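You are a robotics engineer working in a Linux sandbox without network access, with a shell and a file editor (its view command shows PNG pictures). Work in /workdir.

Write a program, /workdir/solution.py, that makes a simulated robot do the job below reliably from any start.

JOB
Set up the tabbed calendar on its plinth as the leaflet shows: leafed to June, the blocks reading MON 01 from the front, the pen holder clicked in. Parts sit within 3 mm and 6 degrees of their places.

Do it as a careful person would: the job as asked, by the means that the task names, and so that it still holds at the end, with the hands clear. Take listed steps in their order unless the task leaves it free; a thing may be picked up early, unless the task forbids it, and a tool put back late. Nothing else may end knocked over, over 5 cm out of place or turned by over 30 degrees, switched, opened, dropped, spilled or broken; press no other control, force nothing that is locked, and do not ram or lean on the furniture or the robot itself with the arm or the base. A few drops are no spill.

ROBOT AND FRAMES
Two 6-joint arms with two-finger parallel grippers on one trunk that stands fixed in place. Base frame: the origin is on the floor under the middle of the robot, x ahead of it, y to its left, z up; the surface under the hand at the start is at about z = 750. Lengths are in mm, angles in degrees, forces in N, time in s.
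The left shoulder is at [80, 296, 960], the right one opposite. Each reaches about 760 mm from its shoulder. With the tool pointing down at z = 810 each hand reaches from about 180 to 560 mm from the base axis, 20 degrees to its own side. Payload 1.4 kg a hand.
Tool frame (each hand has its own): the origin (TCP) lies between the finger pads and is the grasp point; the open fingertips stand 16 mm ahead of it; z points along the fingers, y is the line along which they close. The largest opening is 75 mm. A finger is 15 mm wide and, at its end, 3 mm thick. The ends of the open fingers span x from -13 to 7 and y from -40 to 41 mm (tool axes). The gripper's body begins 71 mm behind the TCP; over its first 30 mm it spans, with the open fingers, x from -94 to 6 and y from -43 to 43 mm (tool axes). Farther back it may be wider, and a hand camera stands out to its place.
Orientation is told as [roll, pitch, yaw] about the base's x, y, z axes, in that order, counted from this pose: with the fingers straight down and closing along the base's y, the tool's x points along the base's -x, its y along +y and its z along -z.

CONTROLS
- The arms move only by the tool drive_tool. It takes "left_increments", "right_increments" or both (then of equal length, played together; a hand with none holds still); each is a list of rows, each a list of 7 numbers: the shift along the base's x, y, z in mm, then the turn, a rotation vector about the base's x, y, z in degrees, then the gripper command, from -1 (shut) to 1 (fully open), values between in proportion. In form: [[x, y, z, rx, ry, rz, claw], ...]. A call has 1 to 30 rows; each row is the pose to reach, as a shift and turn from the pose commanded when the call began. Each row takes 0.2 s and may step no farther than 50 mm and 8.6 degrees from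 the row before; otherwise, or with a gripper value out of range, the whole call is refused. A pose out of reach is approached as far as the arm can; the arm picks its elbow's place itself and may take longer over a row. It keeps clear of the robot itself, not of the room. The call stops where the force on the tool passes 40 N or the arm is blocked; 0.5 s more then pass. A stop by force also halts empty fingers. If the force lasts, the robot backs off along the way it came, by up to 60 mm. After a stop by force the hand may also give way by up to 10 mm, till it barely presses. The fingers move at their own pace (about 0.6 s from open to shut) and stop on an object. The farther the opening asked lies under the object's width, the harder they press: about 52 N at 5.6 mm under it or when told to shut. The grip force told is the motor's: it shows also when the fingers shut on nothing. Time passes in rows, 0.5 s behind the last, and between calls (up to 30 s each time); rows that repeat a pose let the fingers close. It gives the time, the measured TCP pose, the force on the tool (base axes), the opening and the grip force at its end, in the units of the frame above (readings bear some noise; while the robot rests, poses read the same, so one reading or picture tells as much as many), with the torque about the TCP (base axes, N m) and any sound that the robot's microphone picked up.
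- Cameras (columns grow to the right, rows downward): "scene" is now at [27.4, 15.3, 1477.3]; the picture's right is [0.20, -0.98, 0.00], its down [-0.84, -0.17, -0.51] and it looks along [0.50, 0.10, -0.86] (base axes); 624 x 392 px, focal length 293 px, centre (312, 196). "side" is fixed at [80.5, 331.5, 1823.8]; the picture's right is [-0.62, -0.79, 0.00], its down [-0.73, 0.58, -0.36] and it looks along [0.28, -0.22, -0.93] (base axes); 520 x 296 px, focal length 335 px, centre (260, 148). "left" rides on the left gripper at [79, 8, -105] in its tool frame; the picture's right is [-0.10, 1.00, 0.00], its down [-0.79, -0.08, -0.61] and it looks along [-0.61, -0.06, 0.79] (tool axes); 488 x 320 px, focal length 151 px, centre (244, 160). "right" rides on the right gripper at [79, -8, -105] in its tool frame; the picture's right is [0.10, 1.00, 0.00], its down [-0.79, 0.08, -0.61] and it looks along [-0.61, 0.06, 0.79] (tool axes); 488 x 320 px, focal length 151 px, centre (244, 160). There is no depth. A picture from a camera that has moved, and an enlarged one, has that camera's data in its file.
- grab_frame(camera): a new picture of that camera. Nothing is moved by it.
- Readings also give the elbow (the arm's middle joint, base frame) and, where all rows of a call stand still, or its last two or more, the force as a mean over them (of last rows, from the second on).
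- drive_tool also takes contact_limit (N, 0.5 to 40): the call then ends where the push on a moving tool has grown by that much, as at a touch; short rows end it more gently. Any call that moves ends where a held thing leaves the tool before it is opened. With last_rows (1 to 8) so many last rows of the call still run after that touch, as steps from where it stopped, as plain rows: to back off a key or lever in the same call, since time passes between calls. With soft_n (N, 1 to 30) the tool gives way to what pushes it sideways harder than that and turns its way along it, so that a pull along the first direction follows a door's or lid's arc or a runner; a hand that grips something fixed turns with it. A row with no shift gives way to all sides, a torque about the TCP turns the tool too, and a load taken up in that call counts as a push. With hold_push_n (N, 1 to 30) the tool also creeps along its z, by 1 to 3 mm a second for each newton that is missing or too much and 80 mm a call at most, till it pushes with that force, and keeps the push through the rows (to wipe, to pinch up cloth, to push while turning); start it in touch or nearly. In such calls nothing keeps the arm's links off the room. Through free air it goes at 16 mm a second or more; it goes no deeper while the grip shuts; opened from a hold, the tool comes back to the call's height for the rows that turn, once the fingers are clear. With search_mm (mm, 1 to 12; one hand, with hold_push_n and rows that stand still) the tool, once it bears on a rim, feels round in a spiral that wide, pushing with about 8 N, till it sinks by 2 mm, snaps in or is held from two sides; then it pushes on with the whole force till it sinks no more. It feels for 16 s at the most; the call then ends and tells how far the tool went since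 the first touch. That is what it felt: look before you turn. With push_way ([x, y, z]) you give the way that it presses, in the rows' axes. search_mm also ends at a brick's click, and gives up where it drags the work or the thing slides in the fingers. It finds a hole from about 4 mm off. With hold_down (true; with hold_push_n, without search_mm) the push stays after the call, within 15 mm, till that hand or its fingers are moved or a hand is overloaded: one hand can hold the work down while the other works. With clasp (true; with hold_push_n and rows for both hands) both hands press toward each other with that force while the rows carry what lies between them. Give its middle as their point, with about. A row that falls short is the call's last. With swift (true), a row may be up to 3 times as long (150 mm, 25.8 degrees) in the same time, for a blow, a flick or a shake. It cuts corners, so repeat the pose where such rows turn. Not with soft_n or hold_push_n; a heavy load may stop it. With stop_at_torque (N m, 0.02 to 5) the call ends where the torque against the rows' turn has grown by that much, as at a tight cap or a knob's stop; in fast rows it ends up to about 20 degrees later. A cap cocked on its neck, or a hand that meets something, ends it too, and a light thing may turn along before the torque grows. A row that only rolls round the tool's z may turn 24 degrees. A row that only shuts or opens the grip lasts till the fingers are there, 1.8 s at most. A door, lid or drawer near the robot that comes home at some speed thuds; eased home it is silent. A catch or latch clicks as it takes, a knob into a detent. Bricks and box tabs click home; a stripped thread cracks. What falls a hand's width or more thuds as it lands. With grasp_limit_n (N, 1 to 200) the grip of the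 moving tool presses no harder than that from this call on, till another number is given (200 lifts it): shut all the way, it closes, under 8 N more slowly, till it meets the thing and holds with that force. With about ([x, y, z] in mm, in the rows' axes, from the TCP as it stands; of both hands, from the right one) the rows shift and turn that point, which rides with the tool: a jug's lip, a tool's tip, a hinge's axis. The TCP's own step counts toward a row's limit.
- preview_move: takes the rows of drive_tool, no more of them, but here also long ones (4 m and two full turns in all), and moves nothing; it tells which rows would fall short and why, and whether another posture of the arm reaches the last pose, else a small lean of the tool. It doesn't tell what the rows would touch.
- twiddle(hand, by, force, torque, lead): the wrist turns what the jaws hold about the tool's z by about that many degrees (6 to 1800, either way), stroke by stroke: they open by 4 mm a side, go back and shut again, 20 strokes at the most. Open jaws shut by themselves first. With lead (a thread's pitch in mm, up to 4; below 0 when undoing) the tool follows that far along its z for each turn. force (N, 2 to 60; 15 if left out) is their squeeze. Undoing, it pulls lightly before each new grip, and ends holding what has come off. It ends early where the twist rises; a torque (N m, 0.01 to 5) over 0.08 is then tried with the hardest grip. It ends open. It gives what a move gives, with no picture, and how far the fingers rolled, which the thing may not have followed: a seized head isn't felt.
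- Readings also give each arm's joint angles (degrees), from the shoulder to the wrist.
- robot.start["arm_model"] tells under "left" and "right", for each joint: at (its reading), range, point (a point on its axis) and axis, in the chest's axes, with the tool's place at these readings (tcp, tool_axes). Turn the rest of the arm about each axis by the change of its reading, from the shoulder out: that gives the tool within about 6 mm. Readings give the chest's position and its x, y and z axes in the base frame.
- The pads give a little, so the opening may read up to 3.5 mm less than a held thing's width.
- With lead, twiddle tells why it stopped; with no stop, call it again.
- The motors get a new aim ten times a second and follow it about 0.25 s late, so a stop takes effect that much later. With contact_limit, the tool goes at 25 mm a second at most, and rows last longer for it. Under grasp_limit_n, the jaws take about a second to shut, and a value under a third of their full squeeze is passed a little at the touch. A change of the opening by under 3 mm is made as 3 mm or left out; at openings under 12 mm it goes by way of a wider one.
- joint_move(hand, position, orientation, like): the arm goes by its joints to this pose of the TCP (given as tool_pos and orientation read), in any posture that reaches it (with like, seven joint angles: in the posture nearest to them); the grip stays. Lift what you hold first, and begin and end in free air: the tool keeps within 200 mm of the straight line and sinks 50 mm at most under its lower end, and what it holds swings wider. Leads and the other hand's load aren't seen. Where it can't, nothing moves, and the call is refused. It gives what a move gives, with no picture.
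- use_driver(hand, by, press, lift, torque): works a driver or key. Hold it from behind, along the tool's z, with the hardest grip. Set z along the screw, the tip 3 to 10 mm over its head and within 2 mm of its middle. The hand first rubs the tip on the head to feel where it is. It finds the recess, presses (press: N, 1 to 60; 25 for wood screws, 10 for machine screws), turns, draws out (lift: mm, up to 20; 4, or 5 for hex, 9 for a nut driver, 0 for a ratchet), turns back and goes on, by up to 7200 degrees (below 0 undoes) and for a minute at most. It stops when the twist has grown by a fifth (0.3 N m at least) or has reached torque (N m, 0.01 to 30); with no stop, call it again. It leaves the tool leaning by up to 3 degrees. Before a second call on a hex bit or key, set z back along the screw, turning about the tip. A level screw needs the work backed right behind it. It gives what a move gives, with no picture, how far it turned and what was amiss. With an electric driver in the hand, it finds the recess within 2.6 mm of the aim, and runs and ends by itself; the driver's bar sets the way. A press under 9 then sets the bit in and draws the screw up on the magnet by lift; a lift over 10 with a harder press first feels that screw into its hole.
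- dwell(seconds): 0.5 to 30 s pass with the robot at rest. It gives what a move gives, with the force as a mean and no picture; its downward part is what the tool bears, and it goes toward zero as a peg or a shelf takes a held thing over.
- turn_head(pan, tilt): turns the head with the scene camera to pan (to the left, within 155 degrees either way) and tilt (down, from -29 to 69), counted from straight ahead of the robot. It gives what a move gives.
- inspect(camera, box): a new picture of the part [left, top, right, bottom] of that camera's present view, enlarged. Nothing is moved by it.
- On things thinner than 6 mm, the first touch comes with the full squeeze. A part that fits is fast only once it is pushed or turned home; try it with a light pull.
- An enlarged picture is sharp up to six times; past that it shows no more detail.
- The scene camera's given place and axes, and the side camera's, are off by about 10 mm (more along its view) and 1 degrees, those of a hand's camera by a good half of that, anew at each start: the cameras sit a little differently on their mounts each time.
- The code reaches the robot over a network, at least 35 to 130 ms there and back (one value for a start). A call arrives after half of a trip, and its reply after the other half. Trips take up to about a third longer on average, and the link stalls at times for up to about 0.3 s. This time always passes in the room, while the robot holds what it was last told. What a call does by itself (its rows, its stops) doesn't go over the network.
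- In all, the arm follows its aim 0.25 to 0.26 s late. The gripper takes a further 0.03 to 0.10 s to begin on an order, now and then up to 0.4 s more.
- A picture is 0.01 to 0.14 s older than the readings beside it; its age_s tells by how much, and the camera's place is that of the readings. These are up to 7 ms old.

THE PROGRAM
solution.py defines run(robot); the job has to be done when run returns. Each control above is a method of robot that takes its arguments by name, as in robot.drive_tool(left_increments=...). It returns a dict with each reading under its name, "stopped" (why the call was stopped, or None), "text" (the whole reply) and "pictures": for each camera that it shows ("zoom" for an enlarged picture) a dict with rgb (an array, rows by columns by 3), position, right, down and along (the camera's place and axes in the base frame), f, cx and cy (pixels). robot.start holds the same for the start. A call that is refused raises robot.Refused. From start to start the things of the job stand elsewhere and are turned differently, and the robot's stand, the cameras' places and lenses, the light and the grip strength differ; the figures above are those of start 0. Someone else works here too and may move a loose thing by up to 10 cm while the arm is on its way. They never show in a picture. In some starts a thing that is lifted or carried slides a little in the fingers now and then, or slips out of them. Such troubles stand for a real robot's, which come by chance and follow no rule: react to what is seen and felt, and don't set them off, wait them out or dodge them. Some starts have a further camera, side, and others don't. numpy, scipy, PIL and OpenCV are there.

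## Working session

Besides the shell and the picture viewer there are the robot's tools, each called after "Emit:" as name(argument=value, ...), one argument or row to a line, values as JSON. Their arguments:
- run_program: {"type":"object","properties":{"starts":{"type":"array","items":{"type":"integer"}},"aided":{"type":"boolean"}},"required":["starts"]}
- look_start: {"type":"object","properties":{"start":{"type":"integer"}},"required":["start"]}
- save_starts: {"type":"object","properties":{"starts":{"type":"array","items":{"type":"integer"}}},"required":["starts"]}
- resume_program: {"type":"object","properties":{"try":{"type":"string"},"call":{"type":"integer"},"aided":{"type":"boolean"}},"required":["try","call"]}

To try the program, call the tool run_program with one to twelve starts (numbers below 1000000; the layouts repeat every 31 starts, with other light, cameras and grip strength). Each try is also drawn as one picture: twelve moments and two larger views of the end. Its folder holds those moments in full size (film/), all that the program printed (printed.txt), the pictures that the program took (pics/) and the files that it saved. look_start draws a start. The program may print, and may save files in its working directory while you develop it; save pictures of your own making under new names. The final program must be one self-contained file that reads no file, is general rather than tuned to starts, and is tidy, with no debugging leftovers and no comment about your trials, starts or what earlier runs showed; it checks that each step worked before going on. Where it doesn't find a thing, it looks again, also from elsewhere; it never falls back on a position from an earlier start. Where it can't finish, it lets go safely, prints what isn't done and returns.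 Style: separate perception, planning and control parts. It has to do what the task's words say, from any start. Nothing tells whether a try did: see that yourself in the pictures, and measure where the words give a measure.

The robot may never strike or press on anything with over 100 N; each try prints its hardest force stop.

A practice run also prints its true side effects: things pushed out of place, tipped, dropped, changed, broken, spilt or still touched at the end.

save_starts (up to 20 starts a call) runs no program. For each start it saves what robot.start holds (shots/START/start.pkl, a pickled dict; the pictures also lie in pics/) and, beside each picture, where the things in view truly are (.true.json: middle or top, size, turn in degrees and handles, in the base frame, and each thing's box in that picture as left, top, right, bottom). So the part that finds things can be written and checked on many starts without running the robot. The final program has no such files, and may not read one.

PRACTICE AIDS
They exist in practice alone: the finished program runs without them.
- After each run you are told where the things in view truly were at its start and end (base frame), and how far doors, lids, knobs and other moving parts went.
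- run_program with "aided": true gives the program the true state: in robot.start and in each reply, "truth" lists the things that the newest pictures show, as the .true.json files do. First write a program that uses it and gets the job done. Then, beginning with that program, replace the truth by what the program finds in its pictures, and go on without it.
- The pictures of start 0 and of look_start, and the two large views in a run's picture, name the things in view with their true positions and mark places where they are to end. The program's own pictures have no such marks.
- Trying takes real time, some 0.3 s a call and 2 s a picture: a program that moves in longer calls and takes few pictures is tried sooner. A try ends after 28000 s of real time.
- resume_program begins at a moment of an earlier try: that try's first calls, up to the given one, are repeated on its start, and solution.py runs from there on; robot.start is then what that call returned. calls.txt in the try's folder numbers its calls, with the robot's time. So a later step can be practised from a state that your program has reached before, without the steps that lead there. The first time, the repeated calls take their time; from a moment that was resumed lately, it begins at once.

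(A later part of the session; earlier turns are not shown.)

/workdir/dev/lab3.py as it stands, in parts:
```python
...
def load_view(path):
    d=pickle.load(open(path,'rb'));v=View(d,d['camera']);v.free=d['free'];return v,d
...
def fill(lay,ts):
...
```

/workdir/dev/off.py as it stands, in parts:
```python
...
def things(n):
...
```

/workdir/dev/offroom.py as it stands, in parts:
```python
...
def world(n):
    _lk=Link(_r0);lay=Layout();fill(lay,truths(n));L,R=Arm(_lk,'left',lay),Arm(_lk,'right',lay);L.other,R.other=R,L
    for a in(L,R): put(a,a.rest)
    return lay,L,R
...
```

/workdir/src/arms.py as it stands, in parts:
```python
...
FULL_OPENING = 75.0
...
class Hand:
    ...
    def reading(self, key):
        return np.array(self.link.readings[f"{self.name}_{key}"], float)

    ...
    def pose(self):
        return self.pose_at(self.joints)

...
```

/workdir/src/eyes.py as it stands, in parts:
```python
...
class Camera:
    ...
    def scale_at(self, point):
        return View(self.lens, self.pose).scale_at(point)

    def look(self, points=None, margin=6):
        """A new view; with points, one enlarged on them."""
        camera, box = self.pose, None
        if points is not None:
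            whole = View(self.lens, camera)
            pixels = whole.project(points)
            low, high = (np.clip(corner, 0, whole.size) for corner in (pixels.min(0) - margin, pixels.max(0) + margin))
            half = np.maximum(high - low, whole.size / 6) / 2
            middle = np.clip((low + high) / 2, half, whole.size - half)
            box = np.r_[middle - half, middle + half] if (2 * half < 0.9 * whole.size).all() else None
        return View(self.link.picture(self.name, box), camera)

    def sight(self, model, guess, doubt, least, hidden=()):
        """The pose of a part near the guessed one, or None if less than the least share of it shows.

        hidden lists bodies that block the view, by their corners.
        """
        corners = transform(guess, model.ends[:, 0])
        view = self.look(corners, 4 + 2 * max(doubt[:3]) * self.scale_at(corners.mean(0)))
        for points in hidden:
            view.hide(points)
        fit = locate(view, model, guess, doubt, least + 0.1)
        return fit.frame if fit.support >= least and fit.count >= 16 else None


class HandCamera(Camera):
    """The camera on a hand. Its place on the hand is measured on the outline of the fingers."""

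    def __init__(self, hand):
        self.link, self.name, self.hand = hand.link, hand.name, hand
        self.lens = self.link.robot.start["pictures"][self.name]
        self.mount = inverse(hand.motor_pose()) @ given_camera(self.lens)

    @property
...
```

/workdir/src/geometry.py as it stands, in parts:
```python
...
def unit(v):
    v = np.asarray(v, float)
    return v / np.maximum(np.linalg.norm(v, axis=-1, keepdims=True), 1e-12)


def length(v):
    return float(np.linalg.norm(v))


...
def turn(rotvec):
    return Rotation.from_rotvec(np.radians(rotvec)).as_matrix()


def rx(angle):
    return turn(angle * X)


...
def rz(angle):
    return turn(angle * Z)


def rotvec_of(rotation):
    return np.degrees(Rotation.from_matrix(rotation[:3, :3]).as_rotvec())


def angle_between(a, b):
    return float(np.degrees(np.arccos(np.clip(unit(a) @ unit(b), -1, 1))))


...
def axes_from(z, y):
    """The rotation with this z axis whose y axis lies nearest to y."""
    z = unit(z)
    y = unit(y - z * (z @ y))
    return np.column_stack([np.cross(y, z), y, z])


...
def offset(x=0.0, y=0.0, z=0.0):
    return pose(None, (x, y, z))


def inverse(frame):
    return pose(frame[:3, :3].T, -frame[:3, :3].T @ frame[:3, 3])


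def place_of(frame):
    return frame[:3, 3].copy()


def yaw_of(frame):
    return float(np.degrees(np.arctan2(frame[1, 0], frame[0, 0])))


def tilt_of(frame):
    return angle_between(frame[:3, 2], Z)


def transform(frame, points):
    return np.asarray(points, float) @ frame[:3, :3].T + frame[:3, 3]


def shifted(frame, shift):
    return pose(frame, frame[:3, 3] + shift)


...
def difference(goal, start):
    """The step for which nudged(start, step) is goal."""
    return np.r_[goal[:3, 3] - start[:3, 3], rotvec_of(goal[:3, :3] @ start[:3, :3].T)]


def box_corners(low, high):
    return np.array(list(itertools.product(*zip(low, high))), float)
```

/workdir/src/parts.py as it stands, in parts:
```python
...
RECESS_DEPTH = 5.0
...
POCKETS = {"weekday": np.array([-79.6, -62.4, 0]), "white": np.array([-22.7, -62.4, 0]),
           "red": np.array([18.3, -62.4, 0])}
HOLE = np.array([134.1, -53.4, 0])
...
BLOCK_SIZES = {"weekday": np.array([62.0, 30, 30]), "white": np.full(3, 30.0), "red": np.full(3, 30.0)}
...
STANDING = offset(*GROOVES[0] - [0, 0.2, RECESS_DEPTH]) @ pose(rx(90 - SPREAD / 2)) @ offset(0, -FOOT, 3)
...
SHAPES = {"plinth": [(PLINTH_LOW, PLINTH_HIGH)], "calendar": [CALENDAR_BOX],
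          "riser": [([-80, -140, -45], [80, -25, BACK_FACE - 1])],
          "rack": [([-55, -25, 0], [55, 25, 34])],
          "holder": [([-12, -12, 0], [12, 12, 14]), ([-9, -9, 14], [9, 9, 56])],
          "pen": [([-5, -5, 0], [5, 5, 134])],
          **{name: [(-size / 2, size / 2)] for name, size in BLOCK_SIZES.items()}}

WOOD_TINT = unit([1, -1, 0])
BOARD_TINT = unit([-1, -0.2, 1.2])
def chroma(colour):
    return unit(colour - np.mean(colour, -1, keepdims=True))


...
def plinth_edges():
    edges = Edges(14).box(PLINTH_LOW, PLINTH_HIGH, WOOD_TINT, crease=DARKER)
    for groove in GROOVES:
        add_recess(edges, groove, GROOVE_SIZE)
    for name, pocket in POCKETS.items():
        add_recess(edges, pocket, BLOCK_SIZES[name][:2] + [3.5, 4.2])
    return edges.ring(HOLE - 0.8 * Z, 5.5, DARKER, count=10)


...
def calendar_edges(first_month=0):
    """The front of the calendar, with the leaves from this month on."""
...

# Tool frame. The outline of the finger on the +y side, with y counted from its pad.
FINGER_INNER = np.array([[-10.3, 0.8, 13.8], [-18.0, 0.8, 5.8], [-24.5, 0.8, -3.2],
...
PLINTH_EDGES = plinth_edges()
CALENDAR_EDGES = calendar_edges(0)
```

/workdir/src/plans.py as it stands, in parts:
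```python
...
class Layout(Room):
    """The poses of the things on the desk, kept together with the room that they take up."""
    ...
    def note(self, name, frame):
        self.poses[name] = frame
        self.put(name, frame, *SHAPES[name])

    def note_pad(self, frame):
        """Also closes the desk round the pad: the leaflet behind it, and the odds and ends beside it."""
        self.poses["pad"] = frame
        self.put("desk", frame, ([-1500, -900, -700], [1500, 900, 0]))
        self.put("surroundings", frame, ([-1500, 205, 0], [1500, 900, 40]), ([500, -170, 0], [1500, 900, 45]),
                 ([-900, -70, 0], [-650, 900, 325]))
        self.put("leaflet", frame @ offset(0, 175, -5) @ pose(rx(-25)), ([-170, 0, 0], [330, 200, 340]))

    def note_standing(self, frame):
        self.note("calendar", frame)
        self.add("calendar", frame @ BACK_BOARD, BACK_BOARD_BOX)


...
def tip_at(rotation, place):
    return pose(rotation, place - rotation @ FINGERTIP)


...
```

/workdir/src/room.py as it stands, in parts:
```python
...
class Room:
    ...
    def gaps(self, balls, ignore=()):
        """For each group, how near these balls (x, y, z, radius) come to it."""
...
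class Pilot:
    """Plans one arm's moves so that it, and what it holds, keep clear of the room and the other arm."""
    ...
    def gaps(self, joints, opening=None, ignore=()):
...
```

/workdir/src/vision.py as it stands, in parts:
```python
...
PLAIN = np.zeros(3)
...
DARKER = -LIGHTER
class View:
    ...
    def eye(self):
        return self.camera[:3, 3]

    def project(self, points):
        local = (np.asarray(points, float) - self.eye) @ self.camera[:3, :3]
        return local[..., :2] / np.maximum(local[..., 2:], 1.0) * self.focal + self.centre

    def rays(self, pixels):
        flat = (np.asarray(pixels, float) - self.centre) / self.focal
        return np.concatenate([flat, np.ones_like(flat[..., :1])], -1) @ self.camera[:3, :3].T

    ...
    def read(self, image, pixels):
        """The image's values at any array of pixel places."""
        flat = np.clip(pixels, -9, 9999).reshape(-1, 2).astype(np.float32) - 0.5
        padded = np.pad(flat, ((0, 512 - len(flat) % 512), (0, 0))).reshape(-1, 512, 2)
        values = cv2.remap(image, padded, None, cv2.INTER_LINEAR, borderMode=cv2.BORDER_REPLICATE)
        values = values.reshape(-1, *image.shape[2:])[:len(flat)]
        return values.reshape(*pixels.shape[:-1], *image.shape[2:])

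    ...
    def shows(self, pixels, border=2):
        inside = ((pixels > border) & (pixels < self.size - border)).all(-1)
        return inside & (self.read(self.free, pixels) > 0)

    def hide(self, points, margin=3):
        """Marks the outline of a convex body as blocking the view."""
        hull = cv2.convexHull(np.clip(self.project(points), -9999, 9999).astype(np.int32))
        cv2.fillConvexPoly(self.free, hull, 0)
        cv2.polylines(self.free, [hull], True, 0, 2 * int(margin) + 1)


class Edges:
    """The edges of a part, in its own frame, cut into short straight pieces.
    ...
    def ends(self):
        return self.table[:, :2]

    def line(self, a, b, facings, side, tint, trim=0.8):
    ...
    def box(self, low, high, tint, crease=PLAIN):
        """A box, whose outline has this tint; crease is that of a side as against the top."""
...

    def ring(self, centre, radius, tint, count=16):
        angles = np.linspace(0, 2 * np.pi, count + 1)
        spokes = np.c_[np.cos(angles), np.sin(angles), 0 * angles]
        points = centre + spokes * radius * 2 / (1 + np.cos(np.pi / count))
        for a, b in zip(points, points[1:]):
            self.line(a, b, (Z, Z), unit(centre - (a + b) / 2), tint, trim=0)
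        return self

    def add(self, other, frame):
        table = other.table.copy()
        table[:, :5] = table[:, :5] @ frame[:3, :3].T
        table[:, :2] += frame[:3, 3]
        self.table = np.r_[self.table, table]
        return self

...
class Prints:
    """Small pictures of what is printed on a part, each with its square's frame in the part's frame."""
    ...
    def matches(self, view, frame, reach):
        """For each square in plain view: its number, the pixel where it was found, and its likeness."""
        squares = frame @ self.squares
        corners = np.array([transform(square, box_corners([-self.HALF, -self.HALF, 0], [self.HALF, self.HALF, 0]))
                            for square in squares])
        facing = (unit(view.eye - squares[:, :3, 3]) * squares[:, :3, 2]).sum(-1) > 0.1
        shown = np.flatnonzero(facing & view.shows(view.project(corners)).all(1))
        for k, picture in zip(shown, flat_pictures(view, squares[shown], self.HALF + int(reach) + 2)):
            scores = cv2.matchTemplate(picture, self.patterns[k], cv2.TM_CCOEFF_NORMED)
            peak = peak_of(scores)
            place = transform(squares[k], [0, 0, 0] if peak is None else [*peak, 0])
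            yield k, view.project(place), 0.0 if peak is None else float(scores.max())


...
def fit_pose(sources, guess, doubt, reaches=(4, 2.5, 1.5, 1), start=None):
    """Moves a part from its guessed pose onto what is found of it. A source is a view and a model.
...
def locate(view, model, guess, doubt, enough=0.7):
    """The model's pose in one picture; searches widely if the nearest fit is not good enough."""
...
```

View /tmp/a.png

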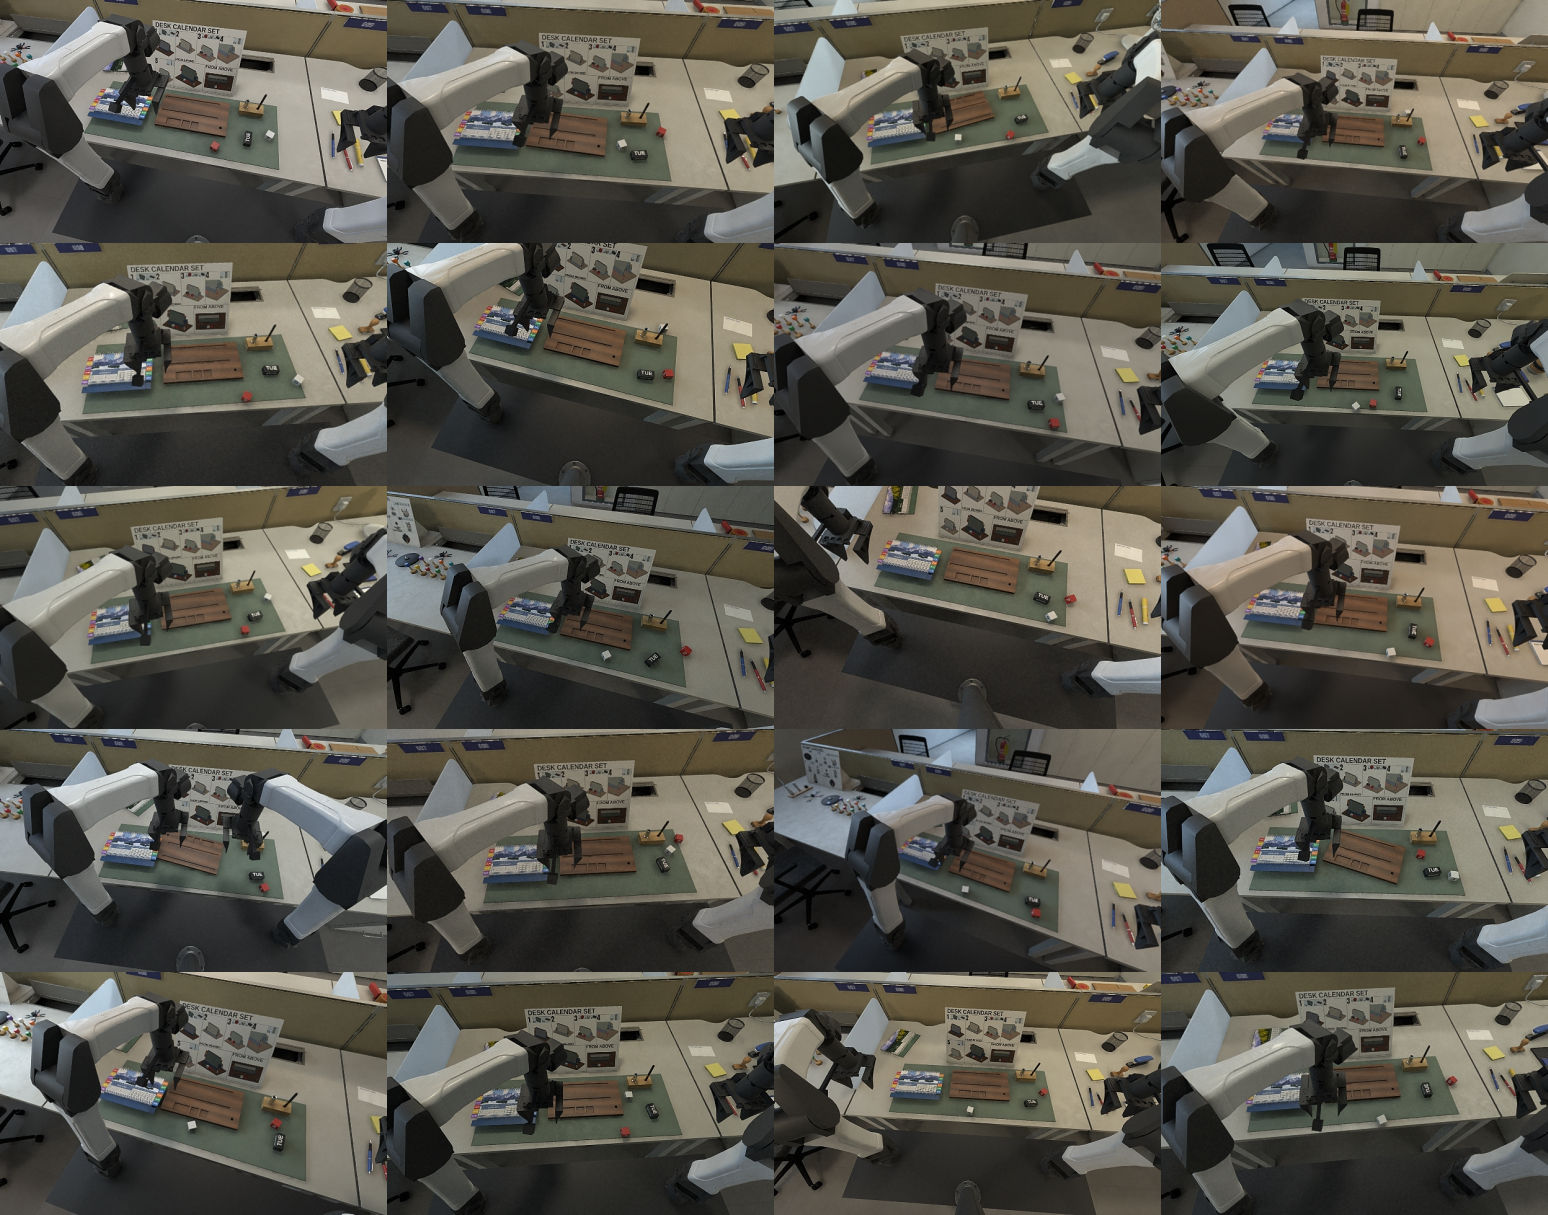

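```bash
cd /workdir; cat > /tmp/hp.py <<'E'
from lab3 import *
import glob
RACK=Edges(10).box([-55,-25,0],[55,25,34],unit([1,0.3,-1.2]),crease=DARKER)
ims=[]
for f in sorted(glob.glob('runs/035_start*/dbg_*_data_holder.png')):
    n=f.split('dbg_')[1][:3];v,d=load_view(os.path.dirname(f)+f'/view_{n}.pkl')
    g=d['guess']@offset(28,0,-24)
    fit=locate(v,RACK,g,(5,5,3,1,1,2));print(f[5:],round(fit.support,2),fit.count,difference(fit.frame,g))
    F=fit.frame
    # flat picture in the vertical plane through each axis, facing the camera
    for x,z0,z1 in((-28,20,95),(30,20,150)):
        c=transform(F,[x,0,0]);e=unit((v.eye-c)*[1,1,0]);r=np.cross(Z,e)
        s=5;xs=np.arange(-18,18,1/s);zs=np.arange(150,20,-1/s)
        P=c+xs[None,:,None]*r+zs[:,None,None]*F[:3,2]
        im=np.ascontiguousarray(v.read(v.rgb,v.project(P)).astype(np.uint8)[:,:,::-1])
        for z in range(20,150,10): cv2.line(im,(0,(150-z)*s),(8,(150-z)*s),(0,255,0));cv2.putText(im,str(z),(10,(150-z)*s+4),0,.35,(0,255,0))
        ims.append(im)
print([t for t in d['truth'] if 'pen' in t['name']])
cv2.imwrite('/tmp/a.png',np.vstack([np.hstack(ims[:8])]))
E
./py /tmp/hp.py
```

```text
035_start0/dbg_083_data_holder.png 0.89 50 [ 0.6 -5.1 -1.9 -0.7  0.3  0.1]
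035_start0/dbg_084_data_holder.png 0.92 35 [ 1.5  0.3 -0.6 -0.7 -0.1 -0.2]
035_start0/dbg_085_data_holder.png 0.9 22 [ 0.2  0.6 -1.7 -0.1  0.3 -0.1]
035_start0/dbg_086_data_holder.png 0.88 29 [-2.4 -0.3 -2.5 -0.1  0.5  0.2]
035_start15/dbg_089_data_holder.png 0.94 53 [-3.1 -8.5 -2.7 -1.1  0.5 -0.2]
035_start15/dbg_090_data_holder.png 0.92 34 [-0.7 -2.5 -1.8 -0.9  0.1 -0.1]
035_start15/dbg_091_data_holder.png 0.86 21 [-1.3 -3.2 -2.3 -0.2  0.2 -0.1]
[{'name': 'desk pen', 'centre': [532.0, -328.0, 827.0], 'size': [10.0, 10.0, 134.0], 'yaw': -90.0, 'tilt': 2, 'foot_top_z': [760.0, 894.0]}, {'name': 'pen holder', 'centre': [533.0, -270.0, 807.0], 'size': [24.0, 24.0, 56.0], 'yaw': -90.0, 'tilt': 0, 'foot_top_z': [779.0, 835.0]}]
```

View /tmp/a.png

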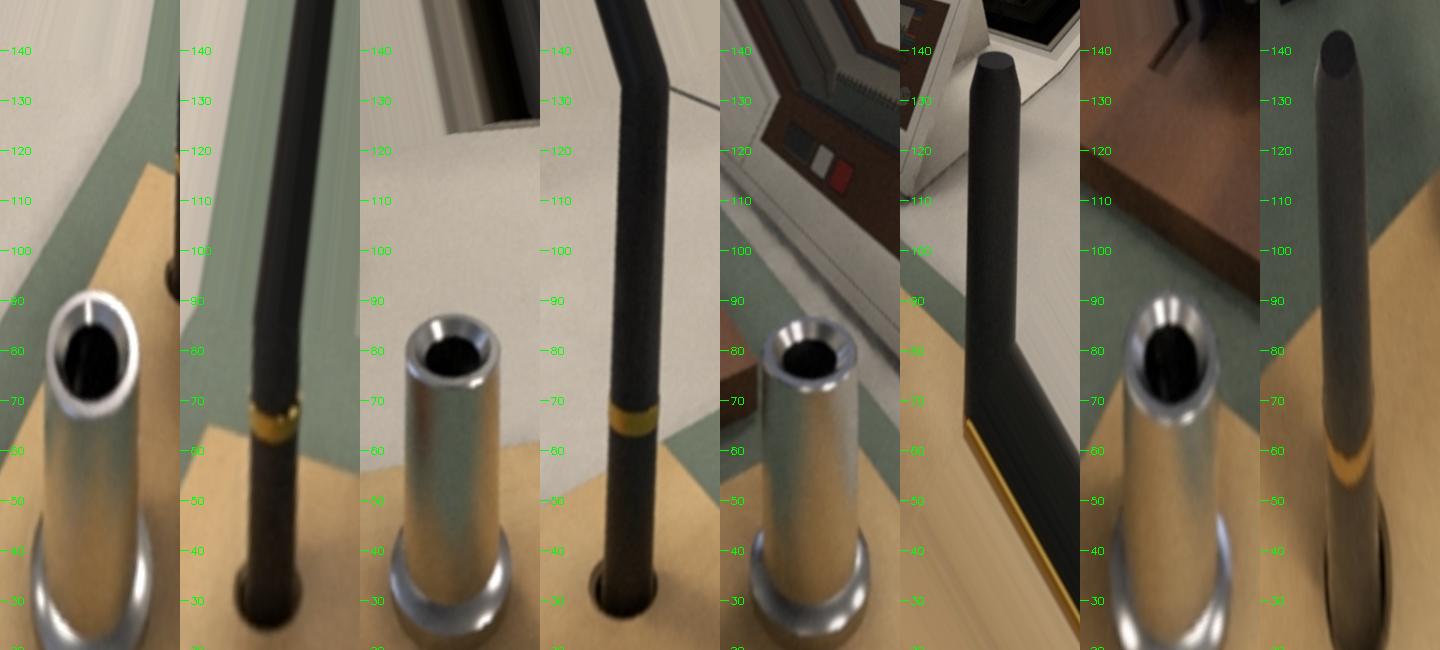

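```bash
cd /workdir; python3 - <<'E'
import re
p='src/vision.py';s=open(p).read()
old=s[s.index("    def ring(self"):s.index("    def add(self, other")]
new='''    def ring(self, height, radius, tint, facing=Z, side=-X, count=16):
        """A circle round the z axis; facing and side are given where it crosses the x axis."""
        half = radius * np.tan(np.pi / count)
        for k in range(count):
            rotation = rz(360 * k / count)
            a, b = (rotation @ [radius * np.cos(np.pi / count) ** 0.3, y, height] for y in (-half, half))
            self.line(a, b, [rotation @ facing] * 2, rotation @ side, tint, trim=0)
        return self

    def tube(self, low, high, radius, tint):
        """The outline of a cylinder round the z axis."""
        for angle, way in itertools.product(range(0, 360, 15), (12, -12)):
            a, b = (rz(angle) @ [radius, 0, z] for z in (low, high))
            self.line(a, b, (rz(angle + way) @ X, -rz(angle - way) @ X), -rz(angle) @ X, tint)
        return self

'''
s=s.replace(old,new)
s=s.replace('''        """For each square in plain view: its number, the pixel where it was found, and its likeness."""''','''        """For each square in view: its number, the pixel where it was found, its likeness, and how squarely it shows."""''')
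s=s.replace('''        facing = (unit(view.eye - squares[:, :3, 3]) * squares[:, :3, 2]).sum(-1) > 0.1
        shown = np.flatnonzero(facing & view.shows(view.project(corners)).all(1))''','''        facing = (unit(view.eye - squares[:, :3, 3]) * squares[:, :3, 2]).sum(-1)
        shown = np.flatnonzero((facing > 0.1) & view.shows(view.project(corners)).all(1))''')
s=s.replace("0.0 if peak is None else float(scores.max())\n","0.0 if peak is None else float(scores.max()), facing[k]\n")
open(p,'w').write(s)
p='src/parts.py';s=open(p).read()
s=s.replace("    return edges.ring(HOLE - 0.8 * Z, 5.5, DARKER, count=10)","    return edges.add(Edges().ring(-0.8, 5.5, DARKER, count=10), offset(*HOLE))")
s=s.replace('''# Tool frame. The outline''','''# Letters as strokes between the points of a 9 x 9 grid. A face is given by its turn from the
# block's top, its text, the height and middle of that text, and each letter's middle and width.
STROKES = {"0": "30 11 04 17 38 58 77 84 71 50 30", "1": "06 48 40,00 80", "2": "06 17 38 58 77 86 75 22 00 80",
           "3": "07 38 58 87 86 54 34,54 83 81 50 30 01", "5": "78 18 04 35 55 84 82 71 50 30 01",
           "7": "08 88 87 54 30", "M": "00 08 18 40 78 88 80", "N": "00 08 80 88", "T": "08 88,48 40",
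           "U": "08 03 11 30 50 71 83 88", "E": "88 08 00 80,04 74", "W": "08 20 48 60 88",
           "D": "00 08 48 77 84 71 40 00", "O": "30 11 04 17 38 58 77 84 71 50 30"}
SIDES = [rz(90 * k) @ rx(90) for k in range(4)]
FACES = {"weekday": [(SIDES[0], "MON", 13.6, 2.0, [(-14.7, 13.5), (0.7, 13.7), (15.6, 11.7)]),
                     (np.eye(3), "TUE", 15.6, 2.4, [(-15.1, 13.2), (-0.2, 13.0), (15.4, 12.5)]),
                     (SIDES[2], "WED", 13.6, 2.0, [(-13.3, 18.5), (2.6, 10.7), (15.5, 11.0)])],
         **{name: [(side, digit, 17.0, 2.5, [(0, 12)]) for side, digit in zip(SIDES, digits)]
            for name, digits in (("white", "0123"), ("red", "1257"))}}
BLOCK_COLOURS = {"weekday": np.array([30.0, 30, 32]), "white": np.array([210.0, 208, 200]), "red": np.array([170.0, 40, 42])}
BLOCK_TINTS = {"weekday": DARKER, "white": PLAIN, "red": chroma(BLOCK_COLOURS["red"])}


def block_lettering(name):
    ink = np.full(3, 25.0 if name == "white" else 210.0) - BLOCK_COLOURS[name]
    squares, patterns = [], []
    for rotation, text, height, level, places in FACES[name]:
        face = np.zeros((8 * 31, 8 * 63), np.float32)
        for letter, (middle, width) in zip(text, places):
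            for stroke in STROKES[letter].split(","):
                points = np.array([[int(x), int(y)] for x, y in stroke.split()]) / 8 - 0.5
                points = points * [width - 3, height - 3] + [31.5 + middle, 15.5 + level]
                cv2.polylines(face, [np.int32(8 * points)], False, 1, 24)
        face = cv2.GaussianBlur(cv2.resize(face, (63, 31), interpolation=cv2.INTER_AREA), (0, 0), 0.8)
        for x in (round(middle) for middle, _ in places):
            squares.append(pose(rotation) @ offset(x, 2, 15))
            patterns.append(np.float32(face[8:27, 22 + x:41 + x, None] * ink))
    return Prints(squares, patterns)


def block_symmetries(name):
    """The turns that leave a block's outline as it is; no turn comes first."""
    turns = sorted(Rotation.create_group("O").as_matrix().round(), key=np.trace, reverse=True)
    return [pose(each) for each in turns if np.allclose(np.abs(each) @ BLOCK_SIZES[name], BLOCK_SIZES[name])]


def locate_block(view, name, guess, doubt):
    """Fits a block's outline and reads from its lettering which way it lies.

    Gives the fit, and how strongly the lettering speaks for it: 0.2 is a clear reading.
    """
    edges, lettering = BLOCK_EDGES[name], BLOCK_LETTERING[name]
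    frame = locate(view, edges, guess, doubt).frame
    scores = [sum(max(likeness - 0.55, -0.25) * min(facing / 0.3, 1)
                  for _, _, likeness, facing in lettering.matches(view, frame @ each, 1))
              for each in BLOCK_SYMMETRIES[name]]
    best = int(np.argmax(scores)) if max(scores) > scores[0] + 0.1 and max(scores) > 0.1 else 0
    symmetry = BLOCK_SYMMETRIES[name][best]
    return fit_pose([(view, edges), (view, lettering)], guess @ symmetry, doubt, (1.5, 1), frame @ symmetry), scores[best]


def holder_edges():
    edges = Edges(8).tube(16, 54, 9.1, PLAIN).ring(55.6, 9.1, PLAIN).ring(53, 6.0, DARKER, count=12)
    return edges.ring(12, 12, PLAIN, facing=X + 0.3 * Z)


def pen_edges():
    edges = Edges(10).tube(12, 59, 4.8, DARKER).tube(66, 126, 5, DARKER).ring(134, 3.3, DARKER, facing=Z - X, count=8)
    for height, side in ((60, Z), (65, -Z)):
        edges.ring(height, 5.1, unit([1, 0.7, 0]), facing=X, side=side, count=12)
    return edges


# Tool frame. The outline''')
s=s.replace('''CALENDAR_EDGES = calendar_edges(0)
''','''CALENDAR_EDGES = calendar_edges(0)
BLOCK_EDGES = {name: Edges(6).box(0.3 - size / 2, size / 2 - 0.3, BLOCK_TINTS[name]) for name, size in BLOCK_SIZES.items()}
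BLOCK_LETTERING = {name: block_lettering(name) for name in BLOCK_SIZES}
BLOCK_SYMMETRIES = {name: block_symmetries(name) for name in BLOCK_SIZES}
RACK_EDGES = Edges(10).box(*SHAPES["rack"][0], unit([1, 0.3, -1.2]), crease=DARKER)
HOLDER_EDGES, PEN_EDGES = holder_edges(), pen_edges()
''')
open(p,'w').write(s)
E
cat > /tmp/rd.py <<'E'
from lab3 import *
import glob,re
rng=np.random.default_rng(0);offs={}
def tpose(d,k):
    ts=[t for t in d['truth'] if t['name']==('weekday block' if k=='weekday' else 'date cube')]
    return ts
fs=sorted(glob.glob('runs/035_start*/dbg_*_data_*.png'))+sorted(f for k in('weekday','white','red') for f in glob.glob(f'runs/03[45]*/dbg_0??_{k}.png'))
for f in fs:
    n=f.split('dbg_')[1][:3];v,d=load_view(os.path.dirname(f)+f'/view_{n}.pkl');k=f[:-4].split('_')[-1]
    if k=='holder': continue
    if 'guess' not in d:
        lay=Layout();fill(lay,d['truth']);d['guess']=lay[k]
    g=d['guess'];S=BLOCK_SYMMETRIES[k];t=time.time()
    fit,m=locate_block(v,k,g@S[rng.integers(len(S))],(5,5,2,1,1,3))
    sc=sorted([sum(max(l-.55,-.25)*min(fa/.3,1) for _,_,l,fa in BLOCK_LETTERING[k].matches(v,fit.frame@e,1)) for e in S])[::-1]
    ms=list(BLOCK_LETTERING[k].matches(v,fit.frame,1))
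    print(f[5:16],k,round(fit.support,2),fit.count,difference(fit.frame,g),round(m,2),round(sc[1],2),[(int(i),round(l,2),round(float(fa),2)) for i,_,l,fa in ms])
    if 'data' in f:
        e=locate(v,BLOCK_EDGES[k],g,(5,5,2,1,1,3)).frame
        for i,px,l,fa in BLOCK_LETTERING[k].matches(v,e,1):
            if fa>.35:
                sq=e@BLOCK_LETTERING[k].squares[i];o=transform(inverse(sq),v.eye);r=v.rays(px)@sq[:3,:3];offs.setdefault((k,int(i)),[]).append((o-r*o[2]/r[2])[:2])
np.set_printoptions(precision=2)
for k in sorted(offs): print(k,np.mean(offs[k],0),len(offs[k]))
E
./py /tmp/rd.py
```

```text
035_start0/ weekday 0.86 62 [-0.3 -3.5 -0.6 -0.9  0.5  0.5] 2.28 -0.58 [(3, 0.92, 0.65), (4, 0.87, 0.62), (5, 0.96, 0.6), (6, 0.93, 0.56), (7, 0.97, 0.58), (8, 0.94, 0.6)]
035_start0/ weekday 0.94 34 [ 0.8 -0.1 -0.3 -0.1  0.7  0. ] 1.24 0 [(3, 0.96, 0.66), (4, 0.96, 0.61), (5, 0.95, 0.57)]
035_start0/ weekday 0.82 59 [ 0.4  0.6 -2.7 -2.7  0.2 -0.2] 2.43 -0.52 [(0, 0.97, 0.66), (1, 0.95, 0.64), (2, 0.95, 0.61), (3, 0.96, 0.61), (4, 0.95, 0.59), (5, 0.92, 0.57)]
035_start0/ weekday 0.76 55 [-4.3  2.  -1.7  0.8  1.8  1.3] 1.51 -0.3 [(0, 0.94, 0.53), (1, 0.91, 0.56), (2, 0.9, 0.58), (3, 0.08, 0.61), (4, 0.83, 0.64), (5, 0.93, 0.66)]
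035_start0/ white 0.96 47 [-0.4 -4.7 -0.6 -1.8  0.4  1. ] 0.72 0.2 [(1, 0.91, 0.55), (2, 0.9, 0.34)]
035_start0/ white 0.9 44 [ 1.5 -0.3 -1.  -1.2 -0.6  0.2] 0.39 0.13 [(2, 0.94, 0.65), (3, 0.57, 0.11)]
035_start0/ white 0.89 33 [ 0.9 -0.7 -1.6  0.4 -0.6  0.7] 0.36 0.2 [(3, 0.92, 0.68)]
035_start0/ white 0.88 43 [-2.7  0.9 -0.9  0.8  1.6  0.7] 0.7 0.26 [(0, 0.95, 0.37), (3, 0.91, 0.25)]
035_start0/ red 0.96 47 [-1.2 -5.3 -0.6 -0.   0.7  0.3] 0.74 0.15 [(2, 0.9, 0.28), (3, 0.96, 0.39)]
035_start0/ red 0.93 25 [ 1.  -2.6  0.8  0.1  0.3  0.6] 0.41 0.14 [(3, 0.96, 0.71)]
035_start0/ red 0.96 26 [ 1.5 -0.5 -1.3  0.7 -0.2  0.1] 0.36 0.11 [(0, 0.91, 0.68)]
035_start0/ red 0.8 39 [-4.7 -0.9  0.6  0.7  1.6  1. ] 0.3 0.19 [(0, 0.0, 0.11), (1, 0.94, 0.66)]
035_start15 weekday 0.86 44 [-3.5 -3.7 -1.9 -1.7  0.3  0.7] 1.17 0 [(3, 0.93, 0.69), (4, 0.95, 0.64), (5, 0.96, 0.59)]
035_start15 weekday 0.93 50 [-1.4 -0.5 -2.1 -0.9 -0.1 -0.4] 2.31 -0.22 [(0, 0.92, 0.65), (1, 0.91, 0.64), (2, 0.91, 0.62), (3, 0.96, 0.65), (4, 0.94, 0.64), (5, 0.95, 0.62)]
035_start15 weekday 0.89 64 [-2.5 -1.  -3.2 -1.2  0.5 -0.1] 2.41 -0.47 [(0, 0.96, 0.33), (1, 0.95, 0.35), (2, 0.92, 0.38), (3, 0.97, 0.59), (4, 0.94, 0.63), (5, 0.96, 0.67)]
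035_start15 weekday 0.76 55 [-5.9  1.2 -1.  -0.1  0.3  1. ] 1.57 -0.37 [(3, 0.96, 0.76), (4, 0.91, 0.8), (5, 0.95, 0.83), (6, 0.87, 0.15), (7, 0.8, 0.15), (8, 0.82, 0.14)]
035_start15 white 0.94 46 [-5.4 -4.5 -0.6 -2.4  1.3 -0.5] 0.45 0.06 [(0, 0.89, 0.64), (1, 0.82, 0.13)]
035_start15 white 0.84 31 [-4.1 -4.  -3.  -1.  -0.  -0.3] 0.37 0.15 [(1, 0.92, 0.67)]
035_start15 white 0.9 44 [-4.7  0.7 -1.2 -0.8  0.9  0.3] 0.56 0.23 [(1, 0.87, 0.17), (2, 0.93, 0.64)]
035_start15 white 0.96 47 [-6.3  0.8 -0.1  0.8  1.1 -0.1] 0.65 0.21 [(2, 0.93, 0.36), (3, 0.85, 0.28)]
035_start15 red 0.96 47 [-2.7 -4.5 -1.8 -1.4  0.4 -0.1] 0.74 0.16 [(0, 0.92, 0.44), (1, 0.93, 0.46)]
035_start15 red 0.86 32 [-2.2 -4.  -0.5 -0.4  0.3 -0.1] 0.37 0.18 [(1, 0.93, 0.69)]
035_start15 red 0.83 39 [-1.9 -2.  -2.3 -1.   0.6 -0.7] 0.41 -0.01 [(2, 0.96, 0.68)]
035_start15 red 0.98 48 [-5.9  0.6 -2.  -0.2  0.6  0.2] 0.75 0.03 [(2, 0.94, 0.31), (3, 0.92, 0.34)]
034_start12 weekday 0.92 66 [ 3.  -1.2 -1.6  0.2 -0.1  1.2] 2.34 -0.28 [(0, 0.96, 0.29), (1, 0.95, 0.29), (2, 0.92, 0.29), (3, 0.95, 0.86), (4, 0.95, 0.86), (5, 0.95, 0.85)]
034_start12 white 0.49 24 [ 3.8  0.5  0.1 -0.9  0.3  5.4] 0.12 -0.16 [(1, 0.81, 0.63), (2, 0.3, 0.17)]
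034_start12 red 0.94 44 [ 2.4 -0.7 -0.9 -0.9  0.3  0.5] 0.36 0.13 [(0, 0.91, 0.45)]
034_start13 weekday 0.85 61 [ 0.4 -1.3 -0.9 -0.3  0.1 -0.4] 2.37 -0.25 [(0, 0.95, 0.47), (1, 0.95, 0.47), (2, 0.93, 0.47), (3, 0.95, 0.81), (4, 0.92, 0.82), (5, 0.96, 0.82)]
034_start13 white 0.97 45 [-0.4 -0.3  0.5 -0.7  0.1  0.1] 0.35 0.14 [(1, 0.91, 0.61)]
034_start13 red 0.94 46 [ 1.5 -1.9 -1.9  0.2  0.2 -0.9] 0.7 0.2 [(0, 0.91, 0.34), (1, 0.89, 0.58)]
034_start3/ weekday 0.93 67 [ 2.9 -1.2 -2.4 -0.5  0.4 -0.4] 2.18 -0.46 [(0, 0.93, 0.27), (1, 0.91, 0.27), (2, 0.9, 0.28), (3, 0.95, 0.85), (4, 0.94, 0.86), (5, 0.94, 0.86)]
034_start3/ white 0.68 33 [  2.3   1.7   0.   -0.3   0.3 -88.8] -0.11 -0.1 [(0, 0.0, 0.56), (3, 0.7, 0.37)]
034_start3/ red 0.96 45 [ 3.2  0.1 -0.3 -0.3 -0.3  0.6] 0.36 0.12 [(0, 0.92, 0.58)]
035_start0/ weekday 0.96 69 [ 0.5  0.1 -1.4  1.   0.5 -0.2] 1.79 -0.41 [(3, 0.97, 0.86), (4, 0.97, 0.86), (5, 0.95, 0.85), (6, 0.93, 0.16), (7, 0.85, 0.17), (8, 0.88, 0.17)]
035_start0/ white 0.96 45 [ 0.8  0.4  0.1  0.2 -0.9  1.1] 0.37 0.18 [(2, 0.92, 0.53)]
035_start0/ red 0.88 43 [ 0.3 -0.7 -0.9 -0.4  1.3  1. ] 0.42 0.07 [(0, 0.62, 0.12), (3, 0.94, 0.38)]
035_start15 weekday 0.92 66 [-0.2 -0.5 -2.1  1.8  0.1  0.8] 2.42 -0.46 [(0, 0.95, 0.33), (1, 0.93, 0.32), (2, 0.93, 0.32), (3, 0.98, 0.82), (4, 0.96, 0.81), (5, 0.97, 0.81)]
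035_start15 white 0.96 47 [-0.7 -0.1 -1.  -1.  -0.6  0.1] 0.68 0.15 [(0, 0.87, 0.38), (1, 0.9, 0.41)]
035_start15 red 0.98 48 [-0.3 -0.8 -1.   0.3 -0.4 -0.5] 0.56 0.18 [(0, 0.88, 0.15), (1, 0.95, 0.55)]
('red', 0) [ 0.32 -0.26] 2
('red', 1) [-0.06 -0.51] 3
('red', 2) [ 0.05 -0.85] 1
('red', 3) [-0.45 -1.04] 2
('weekday', 0) [ 0.45 -0.03] 3
('weekday', 1) [ 0.02 -0.02] 4
('weekday', 2) [-0.58 -0.06] 4
('weekday', 3) [-0.35 -0.05] 8
('weekday', 4) [-0.48 -0.27] 8
('weekday', 5) [-0.31 -0.04] 8
('weekday', 6) [-0.39  0.21] 1
('weekday', 7) [-0.99  0.04] 1
('weekday', 8) [-0.81 -0.01] 1
('white', 0) [-0.22  0.11] 2
('white', 1) [ 0.51 -0.16] 2
('white', 2) [-0.2  -0.15] 3
('white', 3) [-0.42 -0.35] 1
```

```bash
cd /workdir; python3 - <<'E'
p='src/parts.py';s=open(p).read()
s=s.replace('[(-15.1, 13.2), (-0.2, 13.0), (15.4, 12.5)]','[(-15.4, 13.2), (-0.6, 13.0), (15.1, 12.5)]').replace('[(-13.3, 18.5), (2.6, 10.7), (15.5, 11.0)]','[(-13.7, 18.5), (1.9, 10.7), (14.9, 11.0)]').replace('digit, 17.0, 2.5,','digit, 17.0, 2.2,')
s=s.replace('''WOOD_TINT =''','''RACK_PLACES = {"holder": offset(-28, 0, 24), "pen": offset(30, 0, 5)}

# Where the loose parts are to end, in the plinth's frame.
SEATS = {**{name: offset(*pocket + (15 - RECESS_DEPTH) * Z) for name, pocket in POCKETS.items()},
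         "holder": offset(*HOLE - 10 * Z), "pen": offset(*HOLE + 6 * Z)}

WOOD_TINT =''')
open(p,'w').write(s)

p='src/eyes.py';s=open(p).read()
old=s[s.index("    def sight(self"):s.index("class HandCamera")]
new='''    def look_for(self, model, guess, doubt, hidden=()):
        """A view of where a part may be. hidden lists the bodies that block the view, by their corners."""
        corners = transform(guess, model.ends[:, 0])
        view = self.look(corners, 4 + 2 * max(doubt[:3]) * self.scale_at(corners.mean(0)))
        for points in hidden:
            view.hide(points)
        return view

    def sight(self, model, guess, doubt, least, hidden=()):
        """The pose of a part near the guessed one, or None if less than the least share of it shows."""
        fit = locate(self.look_for(model, guess, doubt, hidden), model, guess, doubt, least + 0.1)
        return fit.frame if fit.support >= least and fit.count >= 16 else None


'''
s=s.replace(old,new)
s=s.replace('''    def look(self, points=None, margin=6):
        view = super().look(points, margin)''','''    def measure_grip(self, model, grip):
        """The hand's pose in the frame of the part that it holds, or None if that does not show there."""
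        doubt = (3, 0.6, 3, 0.6, 4, 0.6)
        view = self.look_for(model, self.hand.pose @ inverse(grip), doubt)
        view.camera = self.mount
        fit = locate(view, model, inverse(grip), doubt)
        return inverse(fit.frame) if fit.support > 0.45 else None

    def look(self, points=None, margin=6):
        view = super().look(points, margin)''')
open(p,'w').write(s)

p='src/plans.py';s=open(p).read()
s=s.replace('''    def note_pad(self''','''    def corners(self, *names):
        """The corners of each box of these things."""
        return [transform(frame, box_corners(-half, half)) for name in names for frame, half in self.groups.get(name, ())]

    def seat(self, name):
        return self["plinth"] @ SEATS[name]

    def note_pad(self''')
s+='''

LOW_THINGS = ("desk", "plinth", "rack", *BLOCK_SIZES)
BLOCK_GRIPS = [tip_at(axes_from(z, y), 1.5 * z) for axis in np.eye(3) for y in (axis, -axis)
               for z in turn(np.outer(range(0, 360, 15), y)) @ np.roll(axis, 1)]
TAKING_SPARE, LEAVING_SPARE = 16.0, 6.0


def opening_for(name, grip, spare=0.0):
    width = np.abs(grip[:3, 1]) @ BLOCK_SIZES[name] if name in BLOCK_SIZES else 2 * SHAPES[name][-1][1][0]
    return min(float(width) + spare, FULL_OPENING)


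def grip_merit(pilot, name, frame, grip, spare):
    """As Pilot.merit, for taking or leaving a small part in this pose; an upright hand counts for more."""
    goal = frame @ grip
    tilt = angle_between(goal[:3, 2], -Z)
    if tilt > 52 or abs(goal[2, 1]) > 0.35:
        return -9.0
    opening = opening_for(name, grip, spare)
    poses = [goal, goal @ offset(z=-50), shifted(goal, 45 * Z)]
    wide = pilot.merit(poses, opening, (name, *LOW_THINGS), spare=22, gap=18)
    return wide if wide < 0 else min(wide, pilot.merit([goal], opening, (name,), gap=3)) * (1 - tilt / 200)


def resting_poses(layout, name):
    """Poses in which a block may be put down on the pad for a new grip, the upright ones first."""
    spots = transform(layout["pad"], [[x, y, 15] for x in range(-350, 400, 40) for y in range(-110, 60, 40)])
    free = [spot for spot in spots if min(layout.gaps(np.array([[*spot, 62]]), (name, "desk")).values()) > 0]
    free.sort(key=lambda spot: length(spot - place_of(layout[name])) + 0.5 * abs(spot[0] - 400))
    for lying in [np.eye(3), rx(90), rx(-90)] + ([] if name == "weekday" else [ry(90), ry(-90)]):
        for spot, yaw in itertools.product(free[:7:3], range(0, 360, 30)):
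            yield pose(rz(yaw) @ lying, spot)


def plan_block_move(layout, pilots, name):
    """The arm and grip for a block's next move, and where it ends: on the pad, or (None) in its pocket."""
    def usable(frame, holds, spare):
        merits = {(pilot, k): grip_merit(pilot, name, frame, BLOCK_GRIPS[k], spare) for pilot, k in holds}
        return {hold: merit for hold, merit in merits.items() if merit > 0}

    def best(first, second):
        return max(((min(first[hold], second[hold]), hold) for hold in second if hold in first),
                   key=lambda each: each[0], default=(0, None))

    every = list(itertools.product(pilots, range(len(BLOCK_GRIPS))))
    start, end = usable(layout[name], every, TAKING_SPARE), usable(layout.seat(name), every, LEAVING_SPARE)
    for least in (0.4, 0.0) if start and end else ():
        merit, hold = best(start, end)
        if merit > least:
            return hold[0], BLOCK_GRIPS[hold[1]], None
        for stop in resting_poses(layout, name):
            merit, hold = best(start, usable(stop, start, TAKING_SPARE))
            righted = tilt_of(layout[name]) - tilt_of(stop) > 45
            if merit > least and (righted or best(end, usable(stop, end, TAKING_SPARE))[0] > least):
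                return hold[0], BLOCK_GRIPS[hold[1]], stop
    return None


def plan_rod_move(layout, pilots, name):
    """The arm and grip for the holder or the pen, with the part's frame at the start and in its seat.

    Both parts are round, so these frames are turned about their axes as suits the hand.
    """
    def best_turn(pilot, frame, grip):
        frames = [frame @ pose(rz(yaw)) for yaw in range(0, 360, 15)]
        return max(((grip_merit(pilot, name, each, grip, TAKING_SPARE), each) for each in frames), key=lambda each: each[0])

    options = []
    for pilot, tilt in itertools.product(pilots, (0, 15, -15, 30, -30, 45, -45)):
        rotation = ry(tilt) @ TOOL_DOWN
        grip = pose(rotation, {"holder": 38, "pen": 92}[name] * Z - rotation @ [-4, 0, 4])
        (first, start), (second, end) = (best_turn(pilot, frame, grip) for frame in (layout[name], layout.seat(name)))
        options.append((min(first, second), pilot, grip, start, inverse(layout["plinth"]) @ end))
    merit, *plan = max(options, key=lambda each: each[0])
    return plan if merit > 0 else None


def off_seat(name, frame):
    """By how many mm and degrees a part, given in the plinth's frame, misses its seat."""
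    turned = length(rotvec_of(frame)) if name in BLOCK_SIZES else tilt_of(frame)
    return length(place_of(frame) - place_of(SEATS[name])), turned
'''
open(p,'w').write(s)
E
cat > /tmp/pl.py <<'E'
from offroom import *
import time
for n in map(int,sys.argv[1:]):
    lay,L,R=world(n);lay.note('plinth',lay['pad']@offset(37,28,18)) if n in(2,12,15) else None
    lay.note_standing(lay['plinth']@STANDING);out=[];t=time.time()
    for k in('weekday','white','red'):
        if k not in lay.poses: continue
        for _ in range(4):
            p=plan_block_move(lay,(R,L),k)
            if p is None: out.append(k+' NONE');break
            a,g,stop=p;e=lay.seat(k) if stop is None else stop
            out.append(f"{k[:3]}:{a.name[0]}{'xyz'[abs(g[:3,1]).argmax()]}{angle_between((e@g)[:3,2],-Z):.0f}{'' if stop is None else '*'} {grip_merit(a,k,lay[k],g,16):.1f}/{grip_merit(a,k,e,g,6):.1f}")
            lay.note(k,e)
            if stop is None: break
    for k in('holder','pen'):
        if k not in lay.poses: continue
        p=plan_rod_move(lay,(R,L),k)
        if p is None: out.append(k+' NONE');continue
        a,g,s,e=p;e=lay['plinth']@e;out.append(f"{k[:3]}:{a.name[0]}{np.degrees(np.arcsin(g[0,2])):.0f} {grip_merit(a,k,s,g,16):.1f}/{grip_merit(a,k,e,g,16):.1f} yaw {yaw_of(s):.0f} {yaw_of(e):.0f}");lay.note(k,e)
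    print(n,' | '.join(out),f'{time.time()-t:.0f}s',flush=True)
E
(./py /tmp/pl.py 0 1 2 3 4 5 6 7 8 9 > /tmp/o1 & ./py /tmp/pl.py 10 11 12 13 14 15 16 17 18 19 > /tmp/o2; wait; cat /tmp/o1 /tmp/o2)
```

```text
0 wee:rx0* 1.0/1.0 | wee:lx30 0.8/0.8 | whi:rx0* 1.0/1.0 | whi:ry30 0.9/0.9 | red:ly15 0.9/0.4 | hol:l45 0.8/0.8 yaw -30 -45 | pen:r15 0.9/0.9 yaw 15 75 11s
1 wee:ry30 0.6/0.9 | whi:ry15 0.9/0.9 | red:ry15 0.9/0.9 | hol:r15 0.9/0.8 yaw 75 86 | pen:r15 0.9/0.9 yaw -30 71 8s
2 wee:rx30 0.8/0.8 | whi:ly15 0.9/0.9 | red:rx0* 1.0/1.0 | red:rx30 0.2/0.0 | hol:r45 0.8/0.8 yaw -30 -45 | pen:r15 0.9/0.9 yaw -30 -60 18s
3 wee:ry30 0.9/0.5 | white NONE | red:rx30 0.8/0.8 | hol:r45 0.8/0.8 yaw -30 -45 | pen:r30 0.9/0.9 yaw -45 -30 8s
4 wee:rx30 0.8/0.8 | whi:ry15 0.9/0.6 | red:ry0* 1.0/1.0 | red:ry15 0.6/0.5 | hol:r45 0.8/0.8 yaw -29 -44 | pen:r15 0.9/0.9 yaw -29 -44 8s
5 wee:ry30 0.9/0.5 | white NONE | red:ry15 0.9/0.9 | hol:r45 0.8/0.8 yaw -30 15 | pen:r15 0.9/0.9 yaw -15 75 6s
6 wee:ry30 0.5/0.7 | whi:ry30 0.9/0.9 | red:ry15 0.9/0.8 | hol:r45 0.8/0.8 yaw -30 -45 | pen:r30 0.9/0.9 yaw -45 -30 6s
7 wee:ry30 0.7/0.9 | whi:ry0* 1.0/1.0 | whi:ry15 0.9/0.9 | red:rx0* 1.0/1.0 | red:ry15 0.9/0.9 | hol:r45 0.8/0.8 yaw -30 15 | pen:r15 0.9/0.9 yaw -30 75 9s
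8 wee:rx30 0.8/0.8 | whi:rx30* 0.8/0.8 | whi:ry15 0.9/0.6 | red:ry15 0.9/0.4 | hol:r45 0.8/0.8 yaw -30 -45 | pen:r15 0.9/0.9 yaw -45 -60 8s
9 wee:rx30 0.8/0.8 | whi:ly15 0.9/0.6 | red:ry15 0.9/0.9 | hol:r45 0.8/0.8 yaw -30 15 | pen:r15 0.9/0.9 yaw -30 75 8s
10 wee:ry30 0.9/0.9 | whi:ry15 0.9/0.8 | red:ry15* 0.9/0.9 | red:ry15 0.7/0.9 | hol:r45 0.8/0.8 yaw -30 15 | pen:r15 0.9/0.9 yaw -15 75 9s
11 wee:ry30 0.9/0.9 | whi:ry0* 1.0/1.0 | whi:ly15 0.4/0.5 | red:rx0* 1.0/1.0 | red:ry15 0.7/0.9 | hol:r45 0.8/0.8 yaw -30 15 | pen:r15 0.9/0.9 yaw -15 75 10s
12 wee:ry15 0.8/0.9 | whi:rx30* 0.3/0.6 | whi:rx15* 0.9/0.8 | whi:ry15 0.9/0.9 | red:ry0 0.9/0.6 | hol:r0 1.0/0.9 yaw 104 119 | pen:r-15 0.9/0.9 yaw 105 -76 10s
13 wee:ry15 0.9/0.9 | whi:ry15 0.9/0.7 | red:ry15 0.9/0.5 | hol:r0 1.0/1.0 yaw 90 -75 | pen:r15 0.9/0.9 yaw -60 -60 8s
14 wee:lx45 0.6/0.5 | whi:rx30* 0.8/0.8 | whi:ry45 0.8/0.5 | red:rx0* 1.0/1.0 | red:ry30 0.7/0.9 | hol:r45 0.8/0.8 yaw -30 15 | pen:r30 0.9/0.9 yaw -30 -15 11s
15 wee:rx30 0.8/0.8 | whi:ry15 0.9/0.8 | red:ry15 0.9/0.6 | hol:r45 0.8/0.8 yaw -30 -45 | pen:r15 0.9/0.9 yaw -30 -45 7s
16 wee:rx15* 0.9/0.9 | wee:ry30 0.9/0.9 | whi:ry15 0.9/0.8 | red:ry30 0.9/0.9 | hol:r-15 0.9/0.9 yaw 120 136 | pen:r15 0.9/0.9 yaw -45 76 7s
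17 wee:ry15 0.9/0.9 | whi:ry15 0.7/0.7 | red:ly30 0.9/0.9 | hol:r45 0.8/0.8 yaw -31 -46 | pen:r15 0.9/0.9 yaw -46 -46 6s
18 wee:rx30 0.8/0.8 | whi:ly15 0.9/0.9 | red:rx0* 1.0/1.0 | red:ry15 0.9/0.6 | hol:r45 0.8/0.8 yaw -30 -45 | pen:r15 0.9/0.9 yaw -30 -45 7s
19 wee:rx0* 1.0/1.0 | wee:ry15 0.9/0.6 | whi:ry0* 1.0/1.0 | whi:ry15 0.9/0.4 | red:rx15* 0.9/0.9 | red:rx15 0.1/0.0 | hol:r45 0.8/0.8 yaw -30 -45 | pen:r30 0.9/0.9 yaw -45 -60 17s
```

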